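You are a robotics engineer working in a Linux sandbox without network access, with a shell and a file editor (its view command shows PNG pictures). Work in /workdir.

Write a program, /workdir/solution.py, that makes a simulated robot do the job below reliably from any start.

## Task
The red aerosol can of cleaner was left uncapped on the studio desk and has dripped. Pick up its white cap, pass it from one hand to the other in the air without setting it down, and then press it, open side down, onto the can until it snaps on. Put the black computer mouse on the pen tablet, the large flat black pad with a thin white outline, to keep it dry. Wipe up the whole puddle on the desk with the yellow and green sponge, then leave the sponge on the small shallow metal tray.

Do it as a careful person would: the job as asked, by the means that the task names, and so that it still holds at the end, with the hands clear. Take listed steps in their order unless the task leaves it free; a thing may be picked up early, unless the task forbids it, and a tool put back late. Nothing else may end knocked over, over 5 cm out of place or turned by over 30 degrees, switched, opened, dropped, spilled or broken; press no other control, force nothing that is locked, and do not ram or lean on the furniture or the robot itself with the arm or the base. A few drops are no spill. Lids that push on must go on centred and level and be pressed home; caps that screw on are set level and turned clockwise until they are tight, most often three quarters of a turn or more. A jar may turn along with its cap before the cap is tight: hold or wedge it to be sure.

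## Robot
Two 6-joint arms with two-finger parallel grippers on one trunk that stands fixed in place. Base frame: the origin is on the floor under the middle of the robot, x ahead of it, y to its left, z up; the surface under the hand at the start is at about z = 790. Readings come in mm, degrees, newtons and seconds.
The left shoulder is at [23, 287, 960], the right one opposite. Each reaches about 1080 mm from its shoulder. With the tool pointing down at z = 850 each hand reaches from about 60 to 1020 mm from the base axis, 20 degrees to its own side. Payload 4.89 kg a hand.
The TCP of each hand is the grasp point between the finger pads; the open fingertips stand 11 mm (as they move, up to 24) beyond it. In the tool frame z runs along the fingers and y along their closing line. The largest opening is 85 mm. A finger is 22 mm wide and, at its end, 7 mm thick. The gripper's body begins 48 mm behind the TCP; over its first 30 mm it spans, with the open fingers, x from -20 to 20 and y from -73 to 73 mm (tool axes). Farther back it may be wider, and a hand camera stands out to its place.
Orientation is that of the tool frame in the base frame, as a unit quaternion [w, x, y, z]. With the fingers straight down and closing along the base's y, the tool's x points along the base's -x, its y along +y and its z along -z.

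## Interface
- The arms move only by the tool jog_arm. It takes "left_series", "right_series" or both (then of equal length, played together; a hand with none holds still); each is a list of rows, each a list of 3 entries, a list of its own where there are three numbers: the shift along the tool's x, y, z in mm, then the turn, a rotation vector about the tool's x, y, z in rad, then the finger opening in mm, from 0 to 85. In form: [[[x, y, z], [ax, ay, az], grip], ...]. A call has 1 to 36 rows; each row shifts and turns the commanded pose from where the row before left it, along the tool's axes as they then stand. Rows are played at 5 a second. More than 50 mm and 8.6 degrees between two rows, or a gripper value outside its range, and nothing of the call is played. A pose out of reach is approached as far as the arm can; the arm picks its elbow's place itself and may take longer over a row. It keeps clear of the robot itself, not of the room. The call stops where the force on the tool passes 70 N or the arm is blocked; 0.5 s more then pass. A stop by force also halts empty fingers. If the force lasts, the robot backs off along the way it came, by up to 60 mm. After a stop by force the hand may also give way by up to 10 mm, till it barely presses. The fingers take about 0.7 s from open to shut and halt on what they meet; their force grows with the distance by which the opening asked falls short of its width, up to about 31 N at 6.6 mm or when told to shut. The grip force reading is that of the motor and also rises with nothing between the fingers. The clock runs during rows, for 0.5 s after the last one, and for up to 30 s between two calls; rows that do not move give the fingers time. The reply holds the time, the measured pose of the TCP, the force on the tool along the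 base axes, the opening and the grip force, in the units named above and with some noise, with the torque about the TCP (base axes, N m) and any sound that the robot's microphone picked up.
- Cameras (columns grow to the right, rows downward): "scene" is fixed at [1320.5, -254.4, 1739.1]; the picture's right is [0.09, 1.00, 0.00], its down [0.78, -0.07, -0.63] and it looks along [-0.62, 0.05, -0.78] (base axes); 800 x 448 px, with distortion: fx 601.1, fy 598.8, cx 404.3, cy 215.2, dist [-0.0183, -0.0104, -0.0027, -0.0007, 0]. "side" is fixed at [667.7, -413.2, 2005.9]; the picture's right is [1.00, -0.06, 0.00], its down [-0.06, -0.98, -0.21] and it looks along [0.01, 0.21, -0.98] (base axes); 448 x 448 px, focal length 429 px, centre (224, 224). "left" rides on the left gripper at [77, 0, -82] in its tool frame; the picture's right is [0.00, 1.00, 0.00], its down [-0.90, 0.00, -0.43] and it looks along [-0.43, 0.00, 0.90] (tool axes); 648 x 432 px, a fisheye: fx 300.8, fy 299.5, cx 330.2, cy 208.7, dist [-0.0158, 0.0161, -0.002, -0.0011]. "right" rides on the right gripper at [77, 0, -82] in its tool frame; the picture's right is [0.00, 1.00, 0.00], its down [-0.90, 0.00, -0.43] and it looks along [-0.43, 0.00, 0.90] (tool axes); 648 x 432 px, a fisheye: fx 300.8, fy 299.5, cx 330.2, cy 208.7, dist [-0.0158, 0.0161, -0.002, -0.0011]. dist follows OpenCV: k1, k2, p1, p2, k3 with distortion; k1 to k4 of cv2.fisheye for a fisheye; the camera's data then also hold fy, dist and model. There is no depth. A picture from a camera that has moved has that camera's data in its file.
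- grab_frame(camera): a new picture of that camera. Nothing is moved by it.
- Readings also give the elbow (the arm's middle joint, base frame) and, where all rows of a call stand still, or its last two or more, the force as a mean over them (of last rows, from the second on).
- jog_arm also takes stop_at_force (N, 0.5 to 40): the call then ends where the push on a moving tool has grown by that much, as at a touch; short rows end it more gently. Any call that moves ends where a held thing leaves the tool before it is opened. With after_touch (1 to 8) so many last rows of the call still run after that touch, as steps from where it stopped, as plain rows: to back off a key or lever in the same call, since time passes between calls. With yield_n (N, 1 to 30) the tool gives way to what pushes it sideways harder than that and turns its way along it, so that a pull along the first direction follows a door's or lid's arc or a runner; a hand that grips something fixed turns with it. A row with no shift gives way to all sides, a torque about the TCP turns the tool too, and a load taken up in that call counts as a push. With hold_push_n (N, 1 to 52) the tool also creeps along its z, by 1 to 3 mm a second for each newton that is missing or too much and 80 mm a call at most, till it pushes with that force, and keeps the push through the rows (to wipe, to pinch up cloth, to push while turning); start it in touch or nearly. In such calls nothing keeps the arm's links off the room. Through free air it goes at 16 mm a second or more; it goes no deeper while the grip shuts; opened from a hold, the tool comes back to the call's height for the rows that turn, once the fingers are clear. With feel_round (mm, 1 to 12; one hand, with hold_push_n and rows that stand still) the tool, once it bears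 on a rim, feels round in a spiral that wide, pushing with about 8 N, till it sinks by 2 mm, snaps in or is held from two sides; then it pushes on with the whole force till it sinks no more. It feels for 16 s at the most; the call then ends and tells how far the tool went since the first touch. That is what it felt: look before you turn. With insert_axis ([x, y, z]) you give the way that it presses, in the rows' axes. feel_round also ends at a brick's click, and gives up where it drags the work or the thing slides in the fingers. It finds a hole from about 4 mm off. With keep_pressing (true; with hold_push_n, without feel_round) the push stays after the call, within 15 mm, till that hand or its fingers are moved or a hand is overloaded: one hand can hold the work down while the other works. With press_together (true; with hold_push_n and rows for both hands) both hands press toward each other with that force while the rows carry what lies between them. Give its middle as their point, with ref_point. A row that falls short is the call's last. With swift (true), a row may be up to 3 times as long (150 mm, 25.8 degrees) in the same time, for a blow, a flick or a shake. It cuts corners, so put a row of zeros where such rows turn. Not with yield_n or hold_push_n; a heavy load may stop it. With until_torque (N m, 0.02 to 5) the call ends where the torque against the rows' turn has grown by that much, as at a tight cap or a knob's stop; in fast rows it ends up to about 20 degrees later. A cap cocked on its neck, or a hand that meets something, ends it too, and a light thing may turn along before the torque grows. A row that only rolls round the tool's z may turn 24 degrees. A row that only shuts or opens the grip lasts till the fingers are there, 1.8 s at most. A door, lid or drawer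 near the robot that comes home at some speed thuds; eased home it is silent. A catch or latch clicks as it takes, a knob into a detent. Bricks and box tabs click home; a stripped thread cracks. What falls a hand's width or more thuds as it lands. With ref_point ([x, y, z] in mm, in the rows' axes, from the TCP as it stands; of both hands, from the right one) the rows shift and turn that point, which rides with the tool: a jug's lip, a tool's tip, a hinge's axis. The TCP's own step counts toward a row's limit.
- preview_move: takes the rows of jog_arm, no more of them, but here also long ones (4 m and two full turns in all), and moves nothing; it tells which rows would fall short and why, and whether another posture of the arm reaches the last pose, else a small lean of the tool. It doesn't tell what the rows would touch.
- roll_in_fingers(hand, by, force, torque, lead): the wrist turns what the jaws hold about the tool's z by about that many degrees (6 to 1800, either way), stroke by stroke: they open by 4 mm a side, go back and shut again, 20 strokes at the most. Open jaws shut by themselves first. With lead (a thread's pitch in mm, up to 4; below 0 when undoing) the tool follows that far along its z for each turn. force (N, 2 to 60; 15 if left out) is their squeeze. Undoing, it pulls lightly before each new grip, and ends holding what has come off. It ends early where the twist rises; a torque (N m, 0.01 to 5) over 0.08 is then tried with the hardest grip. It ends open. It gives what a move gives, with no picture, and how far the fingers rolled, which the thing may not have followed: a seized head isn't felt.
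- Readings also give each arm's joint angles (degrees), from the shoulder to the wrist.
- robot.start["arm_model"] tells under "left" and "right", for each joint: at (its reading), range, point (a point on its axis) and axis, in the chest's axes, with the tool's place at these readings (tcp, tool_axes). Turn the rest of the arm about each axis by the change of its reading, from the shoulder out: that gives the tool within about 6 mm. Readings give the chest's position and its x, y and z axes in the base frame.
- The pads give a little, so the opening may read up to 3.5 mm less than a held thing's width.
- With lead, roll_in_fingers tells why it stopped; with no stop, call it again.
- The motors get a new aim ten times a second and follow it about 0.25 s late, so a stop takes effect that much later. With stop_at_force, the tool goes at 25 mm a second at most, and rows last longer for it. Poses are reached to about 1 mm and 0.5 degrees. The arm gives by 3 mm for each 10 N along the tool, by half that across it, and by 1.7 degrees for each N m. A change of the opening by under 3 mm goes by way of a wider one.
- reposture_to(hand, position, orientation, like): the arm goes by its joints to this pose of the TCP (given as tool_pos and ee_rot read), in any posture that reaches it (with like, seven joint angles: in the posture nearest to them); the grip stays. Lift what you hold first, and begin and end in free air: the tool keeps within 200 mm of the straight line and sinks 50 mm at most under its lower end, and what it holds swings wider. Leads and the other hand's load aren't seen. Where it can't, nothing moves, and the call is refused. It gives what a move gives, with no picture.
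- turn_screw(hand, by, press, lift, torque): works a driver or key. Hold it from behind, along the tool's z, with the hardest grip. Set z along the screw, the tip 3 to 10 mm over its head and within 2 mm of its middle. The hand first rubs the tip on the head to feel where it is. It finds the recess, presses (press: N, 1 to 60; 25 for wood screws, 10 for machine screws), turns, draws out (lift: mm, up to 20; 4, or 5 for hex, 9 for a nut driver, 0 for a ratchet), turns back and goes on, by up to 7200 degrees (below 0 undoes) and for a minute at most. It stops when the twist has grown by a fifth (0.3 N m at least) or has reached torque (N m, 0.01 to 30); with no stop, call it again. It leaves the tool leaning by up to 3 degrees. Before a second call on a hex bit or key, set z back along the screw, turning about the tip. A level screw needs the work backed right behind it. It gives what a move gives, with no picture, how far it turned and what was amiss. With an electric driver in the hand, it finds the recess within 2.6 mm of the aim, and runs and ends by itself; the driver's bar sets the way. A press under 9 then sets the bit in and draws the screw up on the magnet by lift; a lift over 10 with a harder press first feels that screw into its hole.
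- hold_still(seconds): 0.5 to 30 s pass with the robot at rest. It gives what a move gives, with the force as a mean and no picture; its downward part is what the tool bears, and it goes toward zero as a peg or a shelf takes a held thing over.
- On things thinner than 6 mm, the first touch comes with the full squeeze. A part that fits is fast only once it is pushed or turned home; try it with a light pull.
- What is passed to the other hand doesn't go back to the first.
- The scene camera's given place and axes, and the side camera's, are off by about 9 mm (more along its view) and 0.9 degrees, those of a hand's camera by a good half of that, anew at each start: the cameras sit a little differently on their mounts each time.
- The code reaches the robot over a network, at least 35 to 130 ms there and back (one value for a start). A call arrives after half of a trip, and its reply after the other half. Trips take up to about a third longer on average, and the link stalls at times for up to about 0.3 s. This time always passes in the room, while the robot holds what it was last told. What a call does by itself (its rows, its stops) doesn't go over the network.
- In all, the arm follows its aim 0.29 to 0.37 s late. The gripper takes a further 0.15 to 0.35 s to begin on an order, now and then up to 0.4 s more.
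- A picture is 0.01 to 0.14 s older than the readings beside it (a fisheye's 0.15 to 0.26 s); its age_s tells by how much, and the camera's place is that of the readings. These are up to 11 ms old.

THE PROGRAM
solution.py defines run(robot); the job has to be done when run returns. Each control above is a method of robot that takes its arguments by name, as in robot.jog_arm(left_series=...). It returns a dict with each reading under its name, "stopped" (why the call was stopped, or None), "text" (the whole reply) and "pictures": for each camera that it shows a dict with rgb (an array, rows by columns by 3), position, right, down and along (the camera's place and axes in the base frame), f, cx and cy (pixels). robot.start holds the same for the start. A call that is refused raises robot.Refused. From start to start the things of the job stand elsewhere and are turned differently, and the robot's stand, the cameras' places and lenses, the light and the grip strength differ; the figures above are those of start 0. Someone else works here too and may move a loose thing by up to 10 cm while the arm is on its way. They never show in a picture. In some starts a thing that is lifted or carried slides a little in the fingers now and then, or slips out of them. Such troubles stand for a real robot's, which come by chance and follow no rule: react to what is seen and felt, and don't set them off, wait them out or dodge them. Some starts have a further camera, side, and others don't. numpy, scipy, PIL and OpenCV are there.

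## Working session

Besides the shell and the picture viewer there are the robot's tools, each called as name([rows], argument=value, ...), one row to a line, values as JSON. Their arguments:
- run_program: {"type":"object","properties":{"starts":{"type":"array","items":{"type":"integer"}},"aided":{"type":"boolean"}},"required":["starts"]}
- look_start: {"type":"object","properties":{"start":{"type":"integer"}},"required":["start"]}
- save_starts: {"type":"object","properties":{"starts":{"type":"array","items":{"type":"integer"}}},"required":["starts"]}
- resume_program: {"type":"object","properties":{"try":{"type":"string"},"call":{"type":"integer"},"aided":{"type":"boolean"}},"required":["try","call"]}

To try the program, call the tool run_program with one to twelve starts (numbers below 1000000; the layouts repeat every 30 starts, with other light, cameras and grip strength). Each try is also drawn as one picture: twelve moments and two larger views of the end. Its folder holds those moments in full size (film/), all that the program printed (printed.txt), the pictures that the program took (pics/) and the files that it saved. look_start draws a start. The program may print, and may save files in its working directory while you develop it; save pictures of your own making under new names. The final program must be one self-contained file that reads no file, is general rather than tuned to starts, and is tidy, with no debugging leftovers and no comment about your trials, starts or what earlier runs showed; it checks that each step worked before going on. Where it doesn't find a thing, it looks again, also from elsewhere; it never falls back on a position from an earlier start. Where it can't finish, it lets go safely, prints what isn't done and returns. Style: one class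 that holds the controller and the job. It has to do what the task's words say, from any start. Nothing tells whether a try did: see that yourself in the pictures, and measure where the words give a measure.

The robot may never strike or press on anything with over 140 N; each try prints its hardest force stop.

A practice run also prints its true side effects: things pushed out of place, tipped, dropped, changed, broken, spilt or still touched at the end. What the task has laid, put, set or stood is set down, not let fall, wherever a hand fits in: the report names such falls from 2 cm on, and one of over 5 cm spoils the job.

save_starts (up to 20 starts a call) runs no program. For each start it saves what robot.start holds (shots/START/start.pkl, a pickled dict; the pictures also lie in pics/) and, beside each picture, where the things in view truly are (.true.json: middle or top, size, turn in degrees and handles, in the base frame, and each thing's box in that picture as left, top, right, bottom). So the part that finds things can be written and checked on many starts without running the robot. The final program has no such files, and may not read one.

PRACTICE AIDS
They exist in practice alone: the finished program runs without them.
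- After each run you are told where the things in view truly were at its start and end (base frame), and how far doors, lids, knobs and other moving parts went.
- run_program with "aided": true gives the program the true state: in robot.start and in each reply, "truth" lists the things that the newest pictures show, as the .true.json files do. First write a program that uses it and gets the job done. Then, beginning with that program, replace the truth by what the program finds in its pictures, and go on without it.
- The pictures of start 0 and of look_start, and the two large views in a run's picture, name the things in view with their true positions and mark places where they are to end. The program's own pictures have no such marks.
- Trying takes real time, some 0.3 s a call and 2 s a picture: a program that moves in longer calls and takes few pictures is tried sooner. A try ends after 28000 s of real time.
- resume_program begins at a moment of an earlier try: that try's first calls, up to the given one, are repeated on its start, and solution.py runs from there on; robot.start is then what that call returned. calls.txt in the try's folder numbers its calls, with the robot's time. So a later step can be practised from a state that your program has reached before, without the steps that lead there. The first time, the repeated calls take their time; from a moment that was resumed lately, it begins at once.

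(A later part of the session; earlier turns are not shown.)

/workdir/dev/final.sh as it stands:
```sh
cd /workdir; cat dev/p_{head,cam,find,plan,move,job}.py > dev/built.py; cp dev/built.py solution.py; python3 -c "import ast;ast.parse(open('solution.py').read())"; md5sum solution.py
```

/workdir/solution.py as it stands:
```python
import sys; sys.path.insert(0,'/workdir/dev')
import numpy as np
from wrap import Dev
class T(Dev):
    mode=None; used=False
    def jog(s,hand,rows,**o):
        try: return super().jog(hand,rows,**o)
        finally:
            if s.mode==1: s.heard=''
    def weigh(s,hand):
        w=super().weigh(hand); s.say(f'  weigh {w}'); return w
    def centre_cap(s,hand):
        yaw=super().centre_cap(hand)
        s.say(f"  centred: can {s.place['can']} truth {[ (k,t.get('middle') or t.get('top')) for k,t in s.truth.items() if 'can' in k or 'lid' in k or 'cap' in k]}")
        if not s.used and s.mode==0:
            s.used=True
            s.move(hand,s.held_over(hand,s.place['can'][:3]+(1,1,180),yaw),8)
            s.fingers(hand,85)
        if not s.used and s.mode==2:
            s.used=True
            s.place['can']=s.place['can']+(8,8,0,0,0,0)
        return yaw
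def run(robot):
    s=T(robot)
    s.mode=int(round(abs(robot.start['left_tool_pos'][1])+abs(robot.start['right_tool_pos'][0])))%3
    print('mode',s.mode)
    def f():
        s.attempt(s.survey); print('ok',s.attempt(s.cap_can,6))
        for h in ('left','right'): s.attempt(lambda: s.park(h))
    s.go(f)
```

run_program(starts=[133,131,132,134,135,136], aided=true)

```text
start 133: the program ran to its end; ended at 188 s after 81 calls; force stops 0; side effects: bench sponge was laid on the spill, not wiped over it; picture: runs/034_start133/film.png
truly, at the start (base frame, mm): lid middle [580.0, -80.0, 816.0], turned -90.0 degrees; oven cleaner can middle [696.0, -113.0, 887.0], turned -9.0 degrees; computer mouse middle [669.0, 266.0, 811.0], turned 108.0 degrees; pen tablet middle [740.0, -390.0, 794.0], turned -87.0 degrees; bench sponge middle [704.0, -14.0, 806.0]; parts tray middle [522.0, -317.0, 797.0], turned 166.0 degrees; stage piano d sharp five key middle [477.0, 146.0, 736.0], turned to -0.0 degrees (shut 0.0, open 3.0); stage piano c sharp five key middle [477.0, 174.0, 736.0], turned to -0.0 degrees (shut 0.0, open 3.0); stage piano f sharp five key middle [477.0, 104.0, 736.0], turned to -0.0 degrees (shut 0.0, open 3.0); stage piano a sharp four key middle [477.0, 216.0, 736.0], turned to -0.0 degrees (shut 0.0, open 3.0); stage piano g sharp five key middle [477.0, 77.0, 736.0], turned to -0.0 degrees (shut 0.0, open 3.0); stage piano g sharp four key middle [477.0, 243.0, 736.0], turned to -0.0 degrees (shut 0.0, open 3.0); stage piano d five key middle [442.0, 160.0, 728.0], turned to -0.0 degrees (shut 0.0, open 3.0); stage piano a sharp five key middle [477.0, 51.0, 736.0], turned to -0.0 degrees (shut 0.0, open 3.0); stage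 piano e five key middle [441.0, 134.0, 728.0], turned to -0.0 degrees (shut 0.0, open 3.0); stage piano c five key middle [441.0, 186.0, 728.0], turned to -0.0 degrees (shut 0.0, open 3.0)
truly, at the end (base frame, mm): lid middle [695.0, -114.0, 980.0], turned -95.0 degrees; oven cleaner can middle [695.0, -114.0, 887.0], turned -10.0 degrees; computer mouse middle [669.0, 266.0, 811.0], turned 108.0 degrees; pen tablet middle [740.0, -390.0, 794.0], turned -87.0 degrees; bench sponge middle [704.0, -14.0, 806.0]; parts tray middle [522.0, -317.0, 797.0], turned 166.0 degrees; stage piano f sharp three key middle [477.0, 434.0, 736.0], turned to -0.0 degrees (shut 0.0, open 3.0); stage piano g sharp three key middle [477.0, 408.0, 736.0], turned to -0.0 degrees (shut 0.0, open 3.0); wrist rest middle [615.0, 580.0, 798.0], turned -89.0 degrees; stage piano d sharp three key middle [477.0, 476.0, 736.0], turned to -0.0 degrees (shut 0.0, open 3.0); stage piano a sharp three key middle [477.0, 381.0, 736.0], turned to -0.0 degrees (shut 0.0, open 3.0); stage piano g three key middle [440.0, 420.0, 728.0], turned to -0.0 degrees (shut 0.0, open 3.0); stage piano c sharp three key middle [477.0, 504.0, 736.0], turned to -0.0 degrees (shut 0.0, open 3.0); stage piano f three key middle [440.0, 446.0, 728.0], turned to -0.0 degrees (shut 0.0, open 3.0); stage piano e three key middle [441.0, 465.0, 728.0], turned to -0.0 degrees (shut 0.0, open 3.0); stage piano a three key middle [440.0, 395.0, 728.0], turned to -0.0 degrees (shut 0.0, open 3.0)
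truly, parts that move: stage piano d sharp five key turns from 0 (shut) to 3 (open) degrees: -0 at the start, -0 to -0 on the way, -0 at the end; stage piano c sharp five key turns from 0 (shut) to 3 (open) degrees: -0 at the start, -0 to -0 on the way, -0 at the end; stage piano f sharp five key turns from 0 (shut) to 3 (open) degrees: -0 at the start, -0 to -0 on the way, -0 at the end; stage piano a sharp four key turns from 0 (shut) to 3 (open) degrees: -0 at the start, -0 to -0 on the way, -0 at the end; stage piano g sharp five key turns from 0 (shut) to 3 (open) degrees: -0 at the start, -0 to -0 on the way, -0 at the end; stage piano g sharp four key turns from 0 (shut) to 3 (open) degrees: -0 at the start, -0 to -0 on the way, -0 at the end; stage piano d five key turns from 0 (shut) to 3 (open) degrees: -0 at the start, -0 to -0 on the way, -0 at the end; stage piano a sharp five key turns from 0 (shut) to 3 (open) degrees: -0 at the start, -0 to -0 on the way, -0 at the end
mode 0
ok True

start 131: the program ran to its end; ended at 202 s after 79 calls; force stops 0; side effects: bench sponge was laid on the spill, not wiped over it; picture: runs/034_start131/film.png
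truly, at the start (base frame, mm): lid middle [580.0, -80.0, 816.0], turned -90.0 degrees; oven cleaner can middle [689.0, -88.0, 887.0], turned -106.0 degrees; computer mouse middle [556.0, 278.0, 811.0], turned -101.0 degrees; pen tablet middle [740.0, -390.0, 794.0], turned -87.0 degrees; bench sponge middle [732.0, 98.0, 806.0]; parts tray middle [496.0, -329.0, 797.0], turned -90.0 degrees; stage piano a sharp four key middle [477.0, 216.0, 736.0], turned to -0.0 degrees (shut 0.0, open 3.0); stage piano c sharp five key middle [477.0, 174.0, 736.0], turned to -0.0 degrees (shut 0.0, open 3.0); stage piano g sharp four key middle [477.0, 243.0, 736.0], turned to -0.0 degrees (shut 0.0, open 3.0); stage piano f sharp four key middle [477.0, 269.0, 736.0], turned to -0.0 degrees (shut 0.0, open 3.0); stage piano d sharp five key middle [477.0, 146.0, 736.0], turned to -0.0 degrees (shut 0.0, open 3.0); stage piano b four key middle [440.0, 205.0, 728.0], turned to -0.0 degrees (shut 0.0, open 3.0); stage piano c five key middle [441.0, 186.0, 728.0], turned to -0.0 degrees (shut 0.0, open 3.0); stage piano d sharp four key middle [477.0, 311.0, 736.0], turned to -0.0 degrees (shut 0.0, open 3.0); stage piano a four key middle [440.0, 230.0, 728.0], turned to -0.0 degrees (shut 0.0, open 3.0); stage piano f sharp five key middle [477.0, 104.0, 736.0], turned to -0.0 degrees (shut 0.0, open 3.0)
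truly, at the end (base frame, mm): lid middle [690.0, -90.0, 980.0], turned -118.0 degrees; oven cleaner can middle [690.0, -90.0, 887.0], turned -107.0 degrees; computer mouse middle [556.0, 278.0, 811.0], turned -101.0 degrees; pen tablet middle [740.0, -390.0, 794.0], turned -87.0 degrees; bench sponge middle [732.0, 98.0, 806.0]; parts tray middle [496.0, -329.0, 797.0], turned -90.0 degrees; stage piano f sharp three key middle [477.0, 434.0, 736.0], turned to -0.0 degrees (shut 0.0, open 3.0); stage piano g sharp three key middle [477.0, 408.0, 736.0], turned to -0.0 degrees (shut 0.0, open 3.0); wrist rest middle [615.0, 580.0, 798.0], turned -89.0 degrees; stage piano d sharp three key middle [477.0, 476.0, 736.0], turned to -0.0 degrees (shut 0.0, open 3.0); stage piano a sharp three key middle [477.0, 381.0, 736.0], turned to -0.0 degrees (shut 0.0, open 3.0); stage piano c sharp three key middle [477.0, 504.0, 736.0], turned to -0.0 degrees (shut 0.0, open 3.0); stage piano g three key middle [440.0, 420.0, 728.0], turned to -0.0 degrees (shut 0.0, open 3.0); stage piano f three key middle [440.0, 446.0, 728.0], turned to -0.0 degrees (shut 0.0, open 3.0); stage piano e three key middle [441.0, 465.0, 728.0], turned to -0.0 degrees (shut 0.0, open 3.0); stage piano a three key middle [440.0, 395.0, 728.0], turned to -0.0 degrees (shut 0.0, open 3.0)
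truly, parts that move: stage piano a sharp four key turns from 0 (shut) to 3 (open) degrees: -0 at the start, -0 to -0 on the way, -0 at the end; stage piano c sharp five key turns from 0 (shut) to 3 (open) degrees: -0 at the start, -0 to -0 on the way, -0 at the end; stage piano g sharp four key turns from 0 (shut) to 3 (open) degrees: -0 at the start, -0 to -0 on the way, -0 at the end; stage piano f sharp four key turns from 0 (shut) to 3 (open) degrees: -0 at the start, -0 to -0 on the way, -0 at the end; stage piano d sharp five key turns from 0 (shut) to 3 (open) degrees: -0 at the start, -0 to -0 on the way, -0 at the end; stage piano b four key turns from 0 (shut) to 3 (open) degrees: -0 at the start, -0 to -0 on the way, -0 at the end; stage piano c five key turns from 0 (shut) to 3 (open) degrees: -0 at the start, -0 to -0 on the way, -0 at the end; stage piano d sharp four key turns from 0 (shut) to 3 (open) degrees: -0 at the start, -0 to -0 on the way, -0 at the end
mode 0
ok True

start 132: the program ran to its end; ended at 132 s after 66 calls; force stops 0; side effects: bench sponge was laid on the spill, not wiped over it; picture: runs/034_start132/film.png
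truly, at the start (base frame, mm): lid middle [580.0, -80.0, 816.0], turned -90.0 degrees; oven cleaner can middle [732.0, -131.0, 887.0], turned 146.0 degrees; computer mouse middle [554.0, 248.0, 811.0], turned 31.0 degrees; pen tablet middle [654.0, -595.0, 794.0], turned -79.0 degrees; bench sponge middle [707.0, 86.0, 806.0]; parts tray middle [547.0, -278.0, 797.0], turned -95.0 degrees; stage piano a sharp seven key middle [477.0, -279.0, 736.0], turned to -0.0 degrees (shut 0.0, open 3.0); stage piano g sharp seven key middle [477.0, -253.0, 736.0], turned to -0.0 degrees (shut 0.0, open 3.0); stage piano c eight key middle [450.0, -312.0, 728.0], turned to -0.0 degrees (shut 0.0, open 3.0); stage piano b seven key middle [440.0, -291.0, 728.0], turned to -0.0 degrees (shut 0.0, open 3.0); stage piano f sharp seven key middle [477.0, -227.0, 736.0], turned to -0.0 degrees (shut 0.0, open 3.0); stage piano a seven key middle [439.0, -266.0, 728.0], turned to -0.0 degrees (shut 0.0, open 3.0); stage piano g seven key middle [439.0, -240.0, 728.0], turned to -0.0 degrees (shut 0.0, open 3.0); stage piano d sharp seven key middle [477.0, -184.0, 736.0], turned to -0.0 degrees (shut 0.0, open 3.0); stage piano f seven key middle [440.0, -215.0, 728.0], turned to -0.0 degrees (shut 0.0, open 3.0); stage piano e seven key middle [441.0, -196.0, 728.0], turned to -0.0 degrees (shut 0.0, open 3.0)
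truly, at the end (base frame, mm): lid middle [731.0, -131.0, 980.0], turned -86.0 degrees; oven cleaner can middle [731.0, -131.0, 887.0], turned 146.0 degrees; computer mouse middle [554.0, 248.0, 811.0], turned 31.0 degrees; pen tablet middle [654.0, -595.0, 794.0], turned -79.0 degrees; bench sponge middle [707.0, 86.0, 806.0]; parts tray middle [547.0, -278.0, 797.0], turned -95.0 degrees; stage piano f sharp three key middle [477.0, 434.0, 736.0], turned to -0.0 degrees (shut 0.0, open 3.0); stage piano g sharp three key middle [477.0, 408.0, 736.0], turned to -0.0 degrees (shut 0.0, open 3.0); wrist rest middle [615.0, 580.0, 798.0], turned -89.0 degrees; stage piano d sharp three key middle [477.0, 476.0, 736.0], turned to -0.0 degrees (shut 0.0, open 3.0); stage piano a sharp three key middle [477.0, 381.0, 736.0], turned to -0.0 degrees (shut 0.0, open 3.0); stage piano g three key middle [440.0, 420.0, 728.0], turned to -0.0 degrees (shut 0.0, open 3.0); stage piano c sharp three key middle [477.0, 504.0, 736.0], turned to -0.0 degrees (shut 0.0, open 3.0); stage piano f three key middle [440.0, 446.0, 728.0], turned to -0.0 degrees (shut 0.0, open 3.0); stage piano e three key middle [441.0, 465.0, 728.0], turned to -0.0 degrees (shut 0.0, open 3.0); stage piano a three key middle [440.0, 395.0, 728.0], turned to -0.0 degrees (shut 0.0, open 3.0)
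truly, parts that move: stage piano a sharp seven key turns from 0 (shut) to 3 (open) degrees: -0 at the start, -0 to -0 on the way, -0 at the end; stage piano g sharp seven key turns from 0 (shut) to 3 (open) degrees: -0 at the start, -0 to -0 on the way, -0 at the end; stage piano c eight key turns from 0 (shut) to 3 (open) degrees: -0 at the start, -0 to -0 on the way, -0 at the end; stage piano b seven key turns from 0 (shut) to 3 (open) degrees: -0 at the start, -0 to -0 on the way, -0 at the end; stage piano f sharp seven key turns from 0 (shut) to 3 (open) degrees: -0 at the start, -0 to -0 on the way, -0 at the end; stage piano a seven key turns from 0 (shut) to 3 (open) degrees: -0 at the start, -0 to -0 on the way, -0 at the end; stage piano g seven key turns from 0 (shut) to 3 (open) degrees: -0 at the start, -0 to -0 on the way, -0 at the end; stage piano d sharp seven key turns from 0 (shut) to 3 (open) degrees: -0 at the start, -0 to -0 on the way, -0 at the end
mode 2
ok True

start 134: the program ran to its end; ended at 128 s after 58 calls; force stops 0; side effects: bench sponge was laid on the spill, not wiped over it; picture: runs/034_start134/film.png
truly, at the start (base frame, mm): lid middle [530.0, -80.0, 816.0], turned -90.0 degrees; oven cleaner can middle [676.0, 95.0, 887.0], turned -42.0 degrees; computer mouse middle [483.0, 200.0, 811.0], turned 4.0 degrees; pen tablet middle [690.0, -390.0, 794.0], turned -87.0 degrees; bench sponge middle [656.0, 217.0, 806.0]; parts tray middle [480.0, -434.0, 797.0], turned -7.0 degrees; workstation e five key middle [829.0, 174.0, 854.0], turned to -0.0 degrees (shut 0.0, open 3.0); workstation d five key middle [829.0, 200.0, 854.0], turned to -0.0 degrees (shut 0.0, open 3.0); workstation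 f five key middle [828.0, 155.0, 854.0], turned to -0.0 degrees (shut 0.0, open 3.0); workstation c five key middle [829.0, 226.0, 854.0], turned to -0.0 degrees (shut 0.0, open 3.0); workstation g five key middle [827.0, 130.0, 854.0], turned to -0.0 degrees (shut 0.0, open 3.0); workstation b four key middle [828.0, 245.0, 854.0], turned to -0.0 degrees (shut 0.0, open 3.0); workstation a four key middle [827.0, 270.0, 854.0], turned to -0.0 degrees (shut 0.0, open 3.0); workstation a five key middle [827.0, 105.0, 854.0], turned to -0.0 degrees (shut 0.0, open 3.0); stage piano c sharp five key middle [427.0, 174.0, 736.0], turned to -0.0 degrees (shut 0.0, open 3.0); stage piano a sharp four key middle [427.0, 216.0, 736.0], turned to -0.0 degrees (shut 0.0, open 3.0)
truly, at the end (base frame, mm): lid middle [678.0, 95.0, 980.0], turned -69.0 degrees; oven cleaner can middle [678.0, 95.0, 887.0], turned -42.0 degrees; computer mouse middle [483.0, 200.0, 811.0], turned 4.0 degrees; pen tablet middle [690.0, -390.0, 794.0], turned -87.0 degrees; bench sponge middle [656.0, 217.0, 806.0]; parts tray middle [480.0, -434.0, 797.0], turned -7.0 degrees; wrist rest middle [565.0, 580.0, 798.0], turned -89.0 degrees; stage piano f sharp three key middle [427.0, 434.0, 736.0], turned to -0.0 degrees (shut 0.0, open 3.0); stage piano g sharp three key middle [427.0, 408.0, 736.0], turned to -0.0 degrees (shut 0.0, open 3.0); stage piano a sharp three key middle [427.0, 381.0, 736.0], turned to -0.0 degrees (shut 0.0, open 3.0); stage piano d sharp three key middle [427.0, 476.0, 736.0], turned to -0.0 degrees (shut 0.0, open 3.0); stage piano c sharp three key middle [427.0, 504.0, 736.0], turned to -0.0 degrees (shut 0.0, open 3.0); stage piano c sharp four key middle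 [427.0, 339.0, 736.0], turned to -0.0 degrees (shut 0.0, open 3.0); stage piano g three key middle [390.0, 420.0, 728.0], turned to -0.0 degrees (shut 0.0, open 3.0); stage piano f three key middle [390.0, 446.0, 728.0], turned to -0.0 degrees (shut 0.0, open 3.0); stage piano e three key middle [391.0, 465.0, 728.0], turned to -0.0 degrees (shut 0.0, open 3.0)
truly, parts that move: workstation e five key turns from 0 (shut) to 3 (open) degrees: -0 at the start, -0 to -0 on the way, -0 at the end; workstation d five key turns from 0 (shut) to 3 (open) degrees: -0 at the start, -0 to -0 on the way, -0 at the end; workstation f five key turns from 0 (shut) to 3 (open) degrees: -0 at the start, -0 to -0 on the way, -0 at the end; workstation c five key turns from 0 (shut) to 3 (open) degrees: -0 at the start, -0 to -0 on the way, -0 at the end; workstation g five key turns from 0 (shut) to 3 (open) degrees: -0 at the start, -0 to -0 on the way, -0 at the end; workstation b four key turns from 0 (shut) to 3 (open) degrees: -0 at the start, -0 to -0 on the way, -0 at the end; workstation a four key turns from 0 (shut) to 3 (open) degrees: -0 at the start, -0 to -0 on the way, -0 at the end; workstation a five key turns from 0 (shut) to 3 (open) degrees: -0 at the start, -0 to -0 on the way, -0 at the end
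mode 2
ok True

start 135: the program ran to its end; ended at 153 s after 67 calls; force stops 0; side effects: bench sponge was laid on the spill, not wiped over it; picture: runs/034_start135/film.png
truly, at the start (base frame, mm): lid middle [630.0, -80.0, 816.0], turned -90.0 degrees; oven cleaner can middle [799.0, -111.0, 887.0], turned 9.0 degrees; computer mouse middle [719.0, 192.0, 811.0], turned -89.0 degrees; pen tablet middle [790.0, -390.0, 794.0], turned -87.0 degrees; bench sponge middle [787.0, 14.0, 806.0]; parts tray middle [575.0, -337.0, 797.0], turned -158.0 degrees; stage piano c sharp five key middle [527.0, 174.0, 736.0], turned to -0.0 degrees (shut 0.0, open 3.0); stage piano d sharp five key middle [527.0, 146.0, 736.0], turned to -0.0 degrees (shut 0.0, open 3.0); stage piano a sharp four key middle [527.0, 216.0, 736.0], turned to -0.0 degrees (shut 0.0, open 3.0); stage piano f sharp five key middle [527.0, 104.0, 736.0], turned to -0.0 degrees (shut 0.0, open 3.0); stage piano g sharp four key middle [527.0, 243.0, 736.0], turned to -0.0 degrees (shut 0.0, open 3.0); stage piano g sharp five key middle [527.0, 77.0, 736.0], turned to -0.0 degrees (shut 0.0, open 3.0); stage piano d five key middle [492.0, 160.0, 728.0], turned to -0.0 degrees (shut 0.0, open 3.0); stage piano c five key middle [491.0, 186.0, 728.0], turned to -0.0 degrees (shut 0.0, open 3.0); stage piano e five key middle [491.0, 134.0, 728.0], turned to -0.0 degrees (shut 0.0, open 3.0); stage piano b four key middle [490.0, 205.0, 728.0], turned to -0.0 degrees (shut 0.0, open 3.0)
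truly, at the end (base frame, mm): lid middle [798.0, -112.0, 980.0], turned -79.0 degrees; oven cleaner can middle [798.0, -112.0, 887.0], turned 9.0 degrees; computer mouse middle [719.0, 192.0, 811.0], turned -89.0 degrees; pen tablet middle [790.0, -390.0, 794.0], turned -87.0 degrees; bench sponge middle [787.0, 14.0, 806.0]; parts tray middle [575.0, -337.0, 797.0], turned -158.0 degrees; stage piano f sharp three key middle [527.0, 434.0, 736.0], turned to -0.0 degrees (shut 0.0, open 3.0); stage piano g sharp three key middle [527.0, 408.0, 736.0], turned to -0.0 degrees (shut 0.0, open 3.0); stage piano g three key middle [490.0, 420.0, 728.0], turned to -0.0 degrees (shut 0.0, open 3.0); stage piano f three key middle [490.0, 446.0, 728.0], turned to -0.0 degrees (shut 0.0, open 3.0); stage piano d sharp three key middle [527.0, 476.0, 736.0], turned to -0.0 degrees (shut 0.0, open 3.0); stage piano a sharp three key middle [527.0, 381.0, 736.0], turned to -0.0 degrees (shut 0.0, open 3.0); stage piano a three key middle [490.0, 395.0, 728.0], turned to -0.0 degrees (shut 0.0, open 3.0); stage piano e three key middle [491.0, 465.0, 728.0], turned to -0.0 degrees (shut 0.0, open 3.0); stage piano b three key middle [490.0, 370.0, 728.0], turned to -0.0 degrees (shut 0.0, open 3.0); stage piano d three key middle [492.0, 490.0, 728.0], turned to -0.0 degrees (shut 0.0, open 3.0)
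truly, parts that move: stage piano c sharp five key turns from 0 (shut) to 3 (open) degrees: -0 at the start, -0 to -0 on the way, -0 at the end; stage piano d sharp five key turns from 0 (shut) to 3 (open) degrees: -0 at the start, -0 to -0 on the way, -0 at the end; stage piano a sharp four key turns from 0 (shut) to 3 (open) degrees: -0 at the start, -0 to -0 on the way, -0 at the end; stage piano f sharp five key turns from 0 (shut) to 3 (open) degrees: -0 at the start, -0 to -0 on the way, -0 at the end; stage piano g sharp four key turns from 0 (shut) to 3 (open) degrees: -0 at the start, -0 to -0 on the way, -0 at the end; stage piano g sharp five key turns from 0 (shut) to 3 (open) degrees: -0 at the start, -0 to -0 on the way, -0 at the end; stage piano d five key turns from 0 (shut) to 3 (open) degrees: -0 at the start, -0 to -0 on the way, -0 at the end; stage piano c five key turns from 0 (shut) to 3 (open) degrees: -0 at the start, -0 to -0 on the way, -0 at the end
mode 0
ok True

start 136: the program ran to its end; ended at 123 s after 54 calls; force stops 0; side effects: bench sponge was laid on the spill, not wiped over it; picture: runs/034_start136/film.png
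truly, at the start (base frame, mm): lid middle [630.0, -130.0, 816.0], turned -90.0 degrees; oven cleaner can middle [771.0, -99.0, 887.0], turned -95.0 degrees; computer mouse middle [633.0, 205.0, 811.0], turned -84.0 degrees; pen tablet middle [790.0, -440.0, 794.0], turned -87.0 degrees; bench sponge middle [779.0, 2.0, 806.0]; parts tray middle [565.0, -421.0, 797.0], turned -9.0 degrees; stage piano a sharp four key middle [527.0, 166.0, 736.0], turned to -0.0 degrees (shut 0.0, open 3.0); stage piano c sharp five key middle [527.0, 124.0, 736.0], turned to -0.0 degrees (shut 0.0, open 3.0); stage piano g sharp four key middle [527.0, 193.0, 736.0], turned to -0.0 degrees (shut 0.0, open 3.0); stage piano d sharp five key middle [527.0, 96.0, 736.0], turned to -0.0 degrees (shut 0.0, open 3.0); stage piano f sharp four key middle [527.0, 219.0, 736.0], turned to -0.0 degrees (shut 0.0, open 3.0); stage piano b four key middle [490.0, 155.0, 728.0], turned to -0.0 degrees (shut 0.0, open 3.0); stage piano c five key middle [491.0, 136.0, 728.0], turned to -0.0 degrees (shut 0.0, open 3.0); stage piano a four key middle [490.0, 180.0, 728.0], turned to -0.0 degrees (shut 0.0, open 3.0); stage piano d five key middle [492.0, 110.0, 728.0], turned to -0.0 degrees (shut 0.0, open 3.0); stage piano g four key middle [490.0, 205.0, 728.0], turned to -0.0 degrees (shut 0.0, open 3.0)
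truly, at the end (base frame, mm): lid middle [772.0, -100.0, 980.0], turned -86.0 degrees; oven cleaner can middle [772.0, -100.0, 887.0], turned -95.0 degrees; computer mouse middle [633.0, 205.0, 811.0], turned -84.0 degrees; pen tablet middle [790.0, -440.0, 794.0], turned -87.0 degrees; bench sponge middle [779.0, 2.0, 806.0]; parts tray middle [565.0, -421.0, 797.0], turned -9.0 degrees; stage piano d sharp three key middle [527.0, 426.0, 736.0], turned to -0.0 degrees (shut 0.0, open 3.0); stage piano c sharp three key middle [527.0, 454.0, 736.0], turned to -0.0 degrees (shut 0.0, open 3.0); stage piano d three key middle [492.0, 440.0, 728.0], turned to -0.0 degrees (shut 0.0, open 3.0); stage piano e three key middle [491.0, 415.0, 728.0], turned to -0.0 degrees (shut 0.0, open 3.0); stage piano f sharp three key middle [527.0, 384.0, 736.0], turned to -0.0 degrees (shut 0.0, open 3.0); wrist rest middle [665.0, 530.0, 798.0], turned -89.0 degrees; stage piano f three key middle [490.0, 396.0, 728.0], turned to -0.0 degrees (shut 0.0, open 3.0); stage piano c three key middle [491.0, 466.0, 728.0], turned to -0.0 degrees (shut 0.0, open 3.0); stage piano a sharp two key middle [527.0, 497.0, 736.0], turned to -0.0 degrees (shut 0.0, open 3.0); stage piano b two key middle [490.0, 485.0, 728.0], turned to -0.0 degrees (shut 0.0, open 3.0)
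truly, parts that move: stage piano a sharp four key turns from 0 (shut) to 3 (open) degrees: -0 at the start, -0 to -0 on the way, -0 at the end; stage piano c sharp five key turns from 0 (shut) to 3 (open) degrees: -0 at the start, -0 to -0 on the way, -0 at the end; stage piano g sharp four key turns from 0 (shut) to 3 (open) degrees: -0 at the start, -0 to -0 on the way, -0 at the end; stage piano d sharp five key turns from 0 (shut) to 3 (open) degrees: -0 at the start, -0 to -0 on the way, -0 at the end; stage piano f sharp four key turns from 0 (shut) to 3 (open) degrees: -0 at the start, -0 to -0 on the way, -0 at the end; stage piano b four key turns from 0 (shut) to 3 (open) degrees: -0 at the start, -0 to -0 on the way, -0 at the end; stage piano c five key turns from 0 (shut) to 3 (open) degrees: -0 at the start, -0 to -0 on the way, -0 at the end; stage piano a four key turns from 0 (shut) to 3 (open) degrees: -0 at the start, -0 to -0 on the way, -0 at the end
mode 1
ok True
```

```bash
cd /workdir; md5sum solution.py; for s in 133 131 132 134 135 136; do echo "== $s"; grep -v "find " runs/034_start$s/out.txt | cut -c1-230 | tail -n +7; done
```

```text
45157f4d5f2972c742bb53eabcfac36f  solution.py
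== 133
  49.3 c19 [10]   grip left [581.9 -79.8 831.2 -59.8   0.2  -0. ] 56.4 34.5
  70.6 c28 [12]   grip right [ 605.1  -84.3 1026.1   31.5   82.9    0.3] 55.8 34.7
  75.4 c31 [12] the cap is passed from the left hand to the right
  87.7 c40 [17]   centred: can [ 696.3 -112.4  790.     0.     0.     0. ] truth [('lid', None), ('oven cleaner can', None)]
  93.3 c43 [17] the cap slipped out of the right hand
 159.8 c68 [27]   grip right [ 692.7 -115.3  976.    26.1   82.8    0.3] 55.9 34.6
 161.9 c71 [29]   centred: can [ 698.8 -113.6  790.     0.     0.     0. ] truth [('lid', None), ('oven cleaner can', None)]
 165.0 c73 [29]   weigh 0.13
 172.9 c75 [29]   right [ 692.5 -114.3  975.    26.1   80.2   -0.1] F[0.8, 1.0, 0.7] stopped in row 18 (right hand): the force on the tool change snap
 174.6 c76 [29]   right [ 692.8 -113.6  975.2   25.6   79.4   -0.1] F[0.7, -0.5, 2.0] stopped in row 5 (right hand): the force on the tool changed 
 174.6 c76 [29] the cap has snapped on
 187.9 c81 [30] real 490 {'left': array([ -0.9,  -0.5, -12.1,  -0.1,  -0.1,  -0. ]), 'right': array([ 4.4, -7. , -7.6,  0.2,  0.3, -0.1])}
== 131
  48.8 c19 [10]   grip left [580.7 -80.6 831.1 -40.2   0.    0. ] 56.6 41.5
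  76.2 c28 [12]   grip right [ 606.   -83.3 1026.7   31.9   83.3    0. ] 56.6 41.0
  81.4 c31 [12] the cap is passed from the left hand to the right
  92.6 c37 [15]   centred: can [689.8 -87.7 790.    0.    0.    0. ] truth [('lid', None), ('oven cleaner can', None)]
  98.8 c40 [15] the cap slipped out of the right hand
 171.5 c66 [25]   grip right [684.9 -90.1 975.8  27.8  82.8   0. ] 55.5 41.4
 173.9 c69 [27]   centred: can [689.9 -87.8 790.    0.    0.    0. ] truth [('lid', None), ('oven cleaner can', None)]
 177.7 c71 [27]   weigh 0.05
 185.1 c73 [27]   right [687.1 -92.9 974.7  27.9  83.2   0.1] F[0.4, 1.8, 0.3] stopped in row 14 (right hand): the force on the tool change snap
 186.7 c74 [27]   right [686.9 -92.9 974.7  27.9  83.2   0.2] F[0.2, 0.9, 0.6] stopped in row 5 (right hand): the force on the tool changed 
 186.7 c74 [27] the cap has snapped on
 202.4 c79 [28] real 499 {'left': array([-0.5,  0.4,  0.2, -0. ,  0. ,  0.1]), 'right': array([ 7.9, -1.2,  4.1, -0.1, -0.1,  0.1])}
== 132
  50.2 c21 [10]   grip left [581.3 -81.4 831.6 -70.4   0.    0.2] 56.9 35.8
  74.1 c32 [12]   grip right [ 604.9  -82.1 1026.4   31.4   82.6   -0.1] 56.6 35.9
  80.1 c36 [12] the cap is passed from the left hand to the right
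  89.6 c43 [15]   centred: can [ 731.1 -128.7  790.     0.     0.     0. ] truth [('lid', None), ('oven cleaner can', None)]
  93.3 c45 [15]   weigh 0.32
  96.5 c46 [15]   right [ 729.9 -123.7  990.4   23.3   83.7   -0.4] F[0.2, 0.0, -0.2] stopped in row 13 (right hand): the force on the tool change 
  99.5 c48 [15] the cap did not snap on
 103.1 c54 [19]   centred: can [ 732.4 -131.4  790.     0.     0.     0. ] truth [('lid', None), ('oven cleaner can', None)]
 106.7 c56 [19]   weigh 0.28
 114.0 c58 [19]   right [ 723.6 -134.6  974.1   23.3   84.7    0. ] F[0.9, 1.3, 0.3] stopped in row 15 (right hand): the force on the tool change snap
 115.5 c59 [19]   right [ 724.6 -134.5  974.3   23.3   84.3    0.1] F[1.4, -0.1, 0.7] stopped in row 4 (right hand): the force on the tool changed 
 115.5 c59 [19] the cap has snapped on
 132.1 c66 [20] real 351 {'left': array([-2.8, -1.4, -1.2, -0.5, -0.3, -0.1]), 'right': array([-1.1, -4.4, -7.6,  0.3,  0. ,  0.4])}
== 134
  48.5 c19 [10]   grip left [530.3 -80.1 831.8 -70.2  -0.1   0.1] 56.6 33.1
  72.8 c28 [12]   grip right [ 556.5  -53.5 1026.5   36.4   82.9    0. ] 56.9 33.4
  77.7 c31 [12] the cap is passed from the left hand to the right
  87.9 c37 [15]   centred: can [675.3  96.1 790.    0.    0.    0. ] truth [('lid', None), ('oven cleaner can', None)]
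  91.5 c39 [15]   weigh 0.14
  94.9 c40 [15]   right [679.5 100.4 991.2  40.4  82.2  -0.1] F[0.3, 1.4, 0.1] stopped in row 14 (right hand): the force on the tool change 
  98.1 c42 [15] the cap did not snap on
 101.3 c48 [19]   centred: can [675.5  96.1 790.    0.    0.    0. ] truth [('lid', None), ('oven cleaner can', None)]
 104.6 c50 [19]   weigh -0.27
 112.0 c52 [19]   right [673.2  91.3 974.8  40.2  87.    0.1] F[0.5, -0.5, 2.4] stopped in row 16 (right hand): the force on the tool change snap
 113.5 c53 [19]   right [673.5  91.1 974.8  39.7  87.    0. ] F[-0.4, 0.6, 1.1] stopped in row 4 (right hand): the force on the tool changed 
 113.5 c53 [19] the cap has snapped on
 127.8 c58 [20] real 342 {'left': array([-2. ,  3.5,  1.7,  0.1,  0.2, -0.1]), 'right': array([ 0.1,  1.9,  0.5,  0.5, -0.3, -0.2])}
== 135
  50.7 c19 [10]   grip left [630.1 -77.6 831.3 -70.   -0.   -0.2] 56.7 25.6
  71.0 c27 [12]   grip right [ 654.8  -81.3 1027.9   29.6   82.8   -0.1] 57.0 26.2
  78.0 c31 [12] the cap is passed from the left hand to the right
  85.9 c38 [15]   centred: can [ 799.5 -108.3  790.     0.     0.     0. ] truth [('lid', None), ('oven cleaner can', None)]
  92.4 c41 [15] the cap slipped out of the right hand
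 122.6 c53 [18]   grip right [ 793.5 -111.9  974.9   22.7   83.1   -0.1] 56.3 25.9
 124.8 c56 [20]   centred: can [ 798.7 -108.2  790.     0.     0.     0. ] truth [('lid', None), ('oven cleaner can', None)]
 128.4 c58 [20]   weigh 0.07
 135.8 c60 [20]   right [ 793.3 -113.8  973.5   23.    83.6    0.3] F[0.8, -0.6, 0.6] stopped in row 16 (right hand): the force on the tool change snap
 137.5 c61 [20]   right [ 793.2 -114.1  973.5   22.9   83.1    0.3] F[0.7, 1.2, 0.9] stopped in row 6 (right hand): the force on the tool changed 
 137.5 c61 [20] the cap has snapped on
 152.6 c67 [21] real 397 {'left': array([ 6. ,  0.7,  8. , -0.1, -0.2,  0.5]), 'right': array([ 3.5, -1.3, -2.4,  0.4,  0.2,  0.6])}
== 136
  51.2 c21 [10]   grip left [ 629.1 -130.7  829.3  -69.8    0.3    0.1] 56.8 23.6
  72.6 c30 [12]   grip right [ 625.1 -134.3 1024.6   27.    82.7    0.2] 56.7 23.8
  77.4 c33 [12] the cap is passed from the left hand to the right
  84.8 c40 [15]   centred: can [770.7 -97.1 790.    0.    0.    0. ] truth [('lid', None), ('oven cleaner can', None)]
  88.2 c42 [15]   weigh 0.32
  96.0 c44 [15]   right [ 767.2 -103.1  970.4   24.2   83.    -0.2] F[-0.4, 0.2, 1.2] stopped in row 18 (right hand): the force on the tool change snap
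 101.5 c46 [15]   right [ 766.2 -104.1  965.4   24.4   82.5   -0.2] F[-1.2, 1.3, 2.2] stopped in row 6 (right hand): the force on the tool changed 
 105.3 c48 [15]   weigh 3.1
 108.5 c49 [15]   right [ 765.8 -103.4  965.3   24.4   82.6   -0.4] F[0.7, 0.8, 0.9] stopped in row 13 (right hand): the force on the tool change 
 108.5 c49 [15] the cap has snapped on
 122.5 c54 [16] real 327 {'left': array([-2.3,  2.1, 10.8,  0.1, -0.2, -0.4]), 'right': array([-1.8, -2.2,  3. , -0.7, -0.1,  0.2])}
```

```bash
cd /workdir; bash dev/final.sh; cp solution.py dev/solution_v4.py; df -h /workdir | tail -1
```

```text
b6ef0fba68cd3eeb782b8e4a78efc60d  solution.py
/dev/vda        252G  3.5G   78G   5% /
```

run_program(starts=[163,141,142,143,144,145,147,148,149,150])

```text
start 163: the program ran to its end; ended at 398 s after 136 calls; force stops 0; side effects: none; picture: runs/035_start163/film.png
truly, at the start (base frame, mm): lid middle [580.0, -80.0, 816.0], turned -90.0 degrees; oven cleaner can middle [696.0, -113.0, 887.0], turned -9.0 degrees; computer mouse middle [669.0, 266.0, 811.0], turned 108.0 degrees; pen tablet middle [740.0, -390.0, 794.0], turned -87.0 degrees; bench sponge middle [704.0, -14.0, 806.0]; parts tray middle [522.0, -317.0, 797.0], turned 166.0 degrees; stage piano f sharp five key middle [477.0, 104.0, 736.0], turned to -0.0 degrees (shut 0.0, open 3.0); stage piano g sharp five key middle [477.0, 78.0, 736.0], turned to -0.0 degrees (shut 0.0, open 3.0); stage piano d sharp five key middle [477.0, 146.0, 736.0], turned to -0.0 degrees (shut 0.0, open 3.0); stage piano a sharp five key middle [477.0, 51.0, 736.0], turned to -0.0 degrees (shut 0.0, open 3.0); stage piano c sharp five key middle [477.0, 174.0, 736.0], turned to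 -0.0 degrees (shut 0.0, open 3.0); stage piano c sharp six key middle [477.0, 9.0, 736.0], turned to -0.0 degrees (shut 0.0, open 3.0); stage piano a sharp four key middle [477.0, 216.0, 736.0], turned to -0.0 degrees (shut 0.0, open 3.0); stage piano f five key middle [440.0, 115.0, 728.0], turned to -0.0 degrees (shut 0.0, open 3.0); stage piano g five key middle [439.0, 90.0, 728.0], turned to -0.0 degrees (shut 0.0, open 3.0); stage piano e five key middle [441.0, 134.0, 728.0], turned to -0.0 degrees (shut 0.0, open 3.0)
truly, at the end (base frame, mm): lid middle [697.0, -112.0, 980.0], turned -98.0 degrees; oven cleaner can middle [697.0, -112.0, 887.0], turned -9.0 degrees; computer mouse middle [751.0, -390.0, 819.0], turned 120.0 degrees; pen tablet middle [740.0, -390.0, 794.0], turned -87.0 degrees; bench sponge middle [521.0, -318.0, 820.0]; parts tray middle [522.0, -317.0, 797.0], turned 166.0 degrees; stage piano f sharp three key middle [477.0, 434.0, 736.0], turned to -0.0 degrees (shut 0.0, open 3.0); stage piano g sharp three key middle [477.0, 408.0, 736.0], turned to -0.0 degrees (shut 0.0, open 3.0); wrist rest middle [615.0, 580.0, 798.0], turned -89.0 degrees; stage piano d sharp three key middle [477.0, 477.0, 736.0], turned to -0.0 degrees (shut 0.0, open 3.0); stage piano a sharp three key middle [477.0, 381.0, 736.0], turned to -0.0 degrees (shut 0.0, open 3.0); stage piano c sharp three key middle [477.0, 504.0, 736.0], turned to -0.0 degrees (shut 0.0, open 3.0); stage piano g three key middle [439.0, 420.0, 728.0], turned to -0.0 degrees (shut 0.0, open 3.0); stage piano f three key middle [440.0, 446.0, 728.0], turned to -0.0 degrees (shut 0.0, open 3.0); stage piano e three key middle [441.0, 465.0, 728.0], turned to -0.0 degrees (shut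 0.0, open 3.0); stage piano a three key middle [439.0, 395.0, 728.0], turned to -0.0 degrees (shut 0.0, open 3.0)
truly, parts that move: stage piano f sharp five key turns from 0 (shut) to 3 (open) degrees: -0 at the start, -0 to -0 on the way, -0 at the end; stage piano g sharp five key turns from 0 (shut) to 3 (open) degrees: -0 at the start, -0 to -0 on the way, -0 at the end; stage piano d sharp five key turns from 0 (shut) to 3 (open) degrees: -0 at the start, -0 to -0 on the way, -0 at the end; stage piano a sharp five key turns from 0 (shut) to 3 (open) degrees: -0 at the start, -0 to -0 on the way, -0 at the end; stage piano c sharp five key turns from 0 (shut) to 3 (open) degrees: -0 at the start, -0 to -0 on the way, -0 at the end; stage piano c sharp six key turns from 0 (shut) to 3 (open) degrees: -0 at the start, -0 to -0 on the way, -0 at the end; stage piano a sharp four key turns from 0 (shut) to 3 (open) degrees: -0 at the start, -0 to -0 on the way, -0 at the end; stage piano f five key turns from 0 (shut) to 3 (open) degrees: -0 at the start, -0 to -0 on the way, -0 at the end
  20.8 s: the can is at [ 696. -114.]
  20.8 s: the tablet is at [ 749. -391.]
  20.8 s: the tray is at [ 521. -318.]
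  20.8 s: the cap is at [580. -81.]
  20.8 s: the mouse is at [669. 264.]
  20.8 s: the sponge is at [704. -15.]
  79.2 s: the cap is passed from the left hand to the right
 103.3 s: the cap has snapped on
 107.6 s: done: press the cap onto the can
 175.5 s: the mouse is set down at [ 749. -391.]
 184.9 s: done: put the mouse on the tablet
 288.4 s: the desk is not yet seen to be dry at [632.  61.]
 319.5 s: the desk is not yet seen to be dry at [630.  96.]
 353.3 s: done: wipe up the puddle
 376.8 s: the sponge is set down at [ 521. -318.]
 393.1 s: done: put the sponge on the tray
The job is done.

start 141: the program ran to its end; ended at 378 s after 136 calls; force stops 0; side effects: none; picture: runs/035_start141/film.png
truly, at the start (base frame, mm): lid middle [580.0, -80.0, 816.0], turned -90.0 degrees; oven cleaner can middle [726.0, -61.0, 887.0], turned 105.0 degrees; computer mouse middle [698.0, 243.0, 811.0], turned 33.0 degrees; pen tablet middle [740.0, -390.0, 794.0], turned -87.0 degrees; bench sponge middle [741.0, 88.0, 806.0]; parts tray middle [541.0, -286.0, 797.0], turned 54.0 degrees; stage piano g sharp seven key middle [477.0, -253.0, 736.0], turned to -0.0 degrees (shut 0.0, open 3.0); stage piano f sharp seven key middle [477.0, -227.0, 736.0], turned to -0.0 degrees (shut 0.0, open 3.0); stage piano a sharp seven key middle [477.0, -279.0, 736.0], turned to -0.0 degrees (shut 0.0, open 3.0); stage piano d sharp seven key middle [477.0, -184.0, 736.0], turned to -0.0 degrees (shut 0.0, open 3.0); stage piano c sharp seven key middle [477.0, -156.0, 736.0], turned to -0.0 degrees (shut 0.0, open 3.0); stage piano g seven key middle [439.0, -240.0, 728.0], turned to -0.0 degrees (shut 0.0, open 3.0); stage piano a seven key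 middle [439.0, -266.0, 728.0], turned to -0.0 degrees (shut 0.0, open 3.0); stage piano f seven key middle [440.0, -215.0, 728.0], turned to -0.0 degrees (shut 0.0, open 3.0); stage piano b seven key middle [440.0, -291.0, 728.0], turned to -0.0 degrees (shut 0.0, open 3.0); stage piano c eight key middle [450.0, -312.0, 728.0], turned to -0.0 degrees (shut 0.0, open 3.0)
truly, at the end (base frame, mm): lid middle [725.0, -60.0, 980.0], turned -82.0 degrees; oven cleaner can middle [725.0, -60.0, 887.0], turned 105.0 degrees; computer mouse middle [748.0, -390.0, 819.0], turned -60.0 degrees; pen tablet middle [740.0, -390.0, 794.0], turned -87.0 degrees; bench sponge middle [541.0, -287.0, 820.0]; parts tray middle [541.0, -286.0, 797.0], turned 54.0 degrees; stage piano f sharp three key middle [477.0, 434.0, 736.0], turned to -0.0 degrees (shut 0.0, open 3.0); stage piano g sharp three key middle [477.0, 408.0, 736.0], turned to -0.0 degrees (shut 0.0, open 3.0); wrist rest middle [615.0, 580.0, 798.0], turned -89.0 degrees; stage piano d sharp three key middle [477.0, 476.0, 736.0], turned to -0.0 degrees (shut 0.0, open 3.0); stage piano a sharp three key middle [477.0, 381.0, 736.0], turned to -0.0 degrees (shut 0.0, open 3.0); stage piano c sharp three key middle [477.0, 504.0, 736.0], turned to -0.0 degrees (shut 0.0, open 3.0); stage piano g three key middle [440.0, 420.0, 728.0], turned to -0.0 degrees (shut 0.0, open 3.0); stage piano f three key middle [440.0, 446.0, 728.0], turned to -0.0 degrees (shut 0.0, open 3.0); stage piano e three key middle [441.0, 465.0, 728.0], turned to -0.0 degrees (shut 0.0, open 3.0); stage piano a three key middle [440.0, 395.0, 728.0], turned to -0.0 degrees (shut 0.0, open 3.0)
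truly, parts that move: stage piano g sharp seven key turns from 0 (shut) to 3 (open) degrees: -0 at the start, -0 to -0 on the way, -0 at the end; stage piano f sharp seven key turns from 0 (shut) to 3 (open) degrees: -0 at the start, -0 to -0 on the way, -0 at the end; stage piano a sharp seven key turns from 0 (shut) to 3 (open) degrees: -0 at the start, -0 to -0 on the way, -0 at the end; stage piano d sharp seven key turns from 0 (shut) to 3 (open) degrees: -0 at the start, -0 to -0 on the way, -0 at the end; stage piano c sharp seven key turns from 0 (shut) to 3 (open) degrees: -0 at the start, -0 to -0 on the way, -0 at the end; stage piano g seven key turns from 0 (shut) to 3 (open) degrees: -0 at the start, -0 to -0 on the way, -0 at the end; stage piano a seven key turns from 0 (shut) to 3 (open) degrees: -0 at the start, -0 to -0 on the way, -0 at the end; stage piano f seven key turns from 0 (shut) to 3 (open) degrees: -0 at the start, -0 to -0 on the way, -0 at the end
  21.1 s: the can is at [726. -60.]
  21.1 s: the tablet is at [ 750. -389.]
  21.1 s: the tray is at [ 541. -285.]
  21.1 s: the cap is at [580. -79.]
  21.1 s: the mouse is at [698. 243.]
  21.1 s: the sponge is at [741.  88.]
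  76.8 s: the cap is passed from the left hand to the right
  96.4 s: the cap has snapped on
 100.8 s: done: press the cap onto the can
 150.2 s: the mouse is set down at [ 560. -110.]
 201.9 s: the mouse is set down at [ 750. -390.]
 210.7 s: done: put the mouse on the tablet
 250.0 s: the sponge is drawn into the open
 332.4 s: done: wipe up the puddle
 355.9 s: the sponge is set down at [ 540. -286.]
 372.4 s: done: put the sponge on the tray
The job is done.

start 142: the program ran to its end; ended at 318 s after 116 calls; force stops 0; side effects: none; picture: runs/035_start142/film.png
truly, at the start (base frame, mm): lid middle [580.0, -80.0, 816.0], turned -90.0 degrees; oven cleaner can middle [657.0, -107.0, 887.0], turned -171.0 degrees; computer mouse middle [535.0, 264.0, 811.0], turned 150.0 degrees; pen tablet middle [740.0, -390.0, 794.0], turned -87.0 degrees; bench sponge middle [710.0, 16.0, 806.0]; parts tray middle [500.0, -385.0, 797.0], turned -81.0 degrees; stage piano d sharp five key middle [477.0, 146.0, 736.0], turned to -0.0 degrees (shut 0.0, open 3.0); stage piano c sharp five key middle [477.0, 174.0, 736.0], turned to -0.0 degrees (shut 0.0, open 3.0); stage piano f sharp five key middle [477.0, 104.0, 736.0], turned to -0.0 degrees (shut 0.0, open 3.0); stage piano g sharp five key middle [477.0, 77.0, 736.0], turned to -0.0 degrees (shut 0.0, open 3.0); stage piano a sharp four key middle [477.0, 216.0, 736.0], turned to -0.0 degrees (shut 0.0, open 3.0); stage piano a sharp five key middle [477.0, 51.0, 736.0], turned to -0.0 degrees (shut 0.0, open 3.0); stage piano g sharp four key middle [477.0, 243.0, 736.0], turned to -0.0 degrees (shut 0.0, open 3.0); stage piano e five key middle [441.0, 134.0, 728.0], turned to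 -0.0 degrees (shut 0.0, open 3.0); stage piano d five key middle [442.0, 160.0, 728.0], turned to -0.0 degrees (shut 0.0, open 3.0); stage piano f five key middle [440.0, 115.0, 728.0], turned to -0.0 degrees (shut 0.0, open 3.0)
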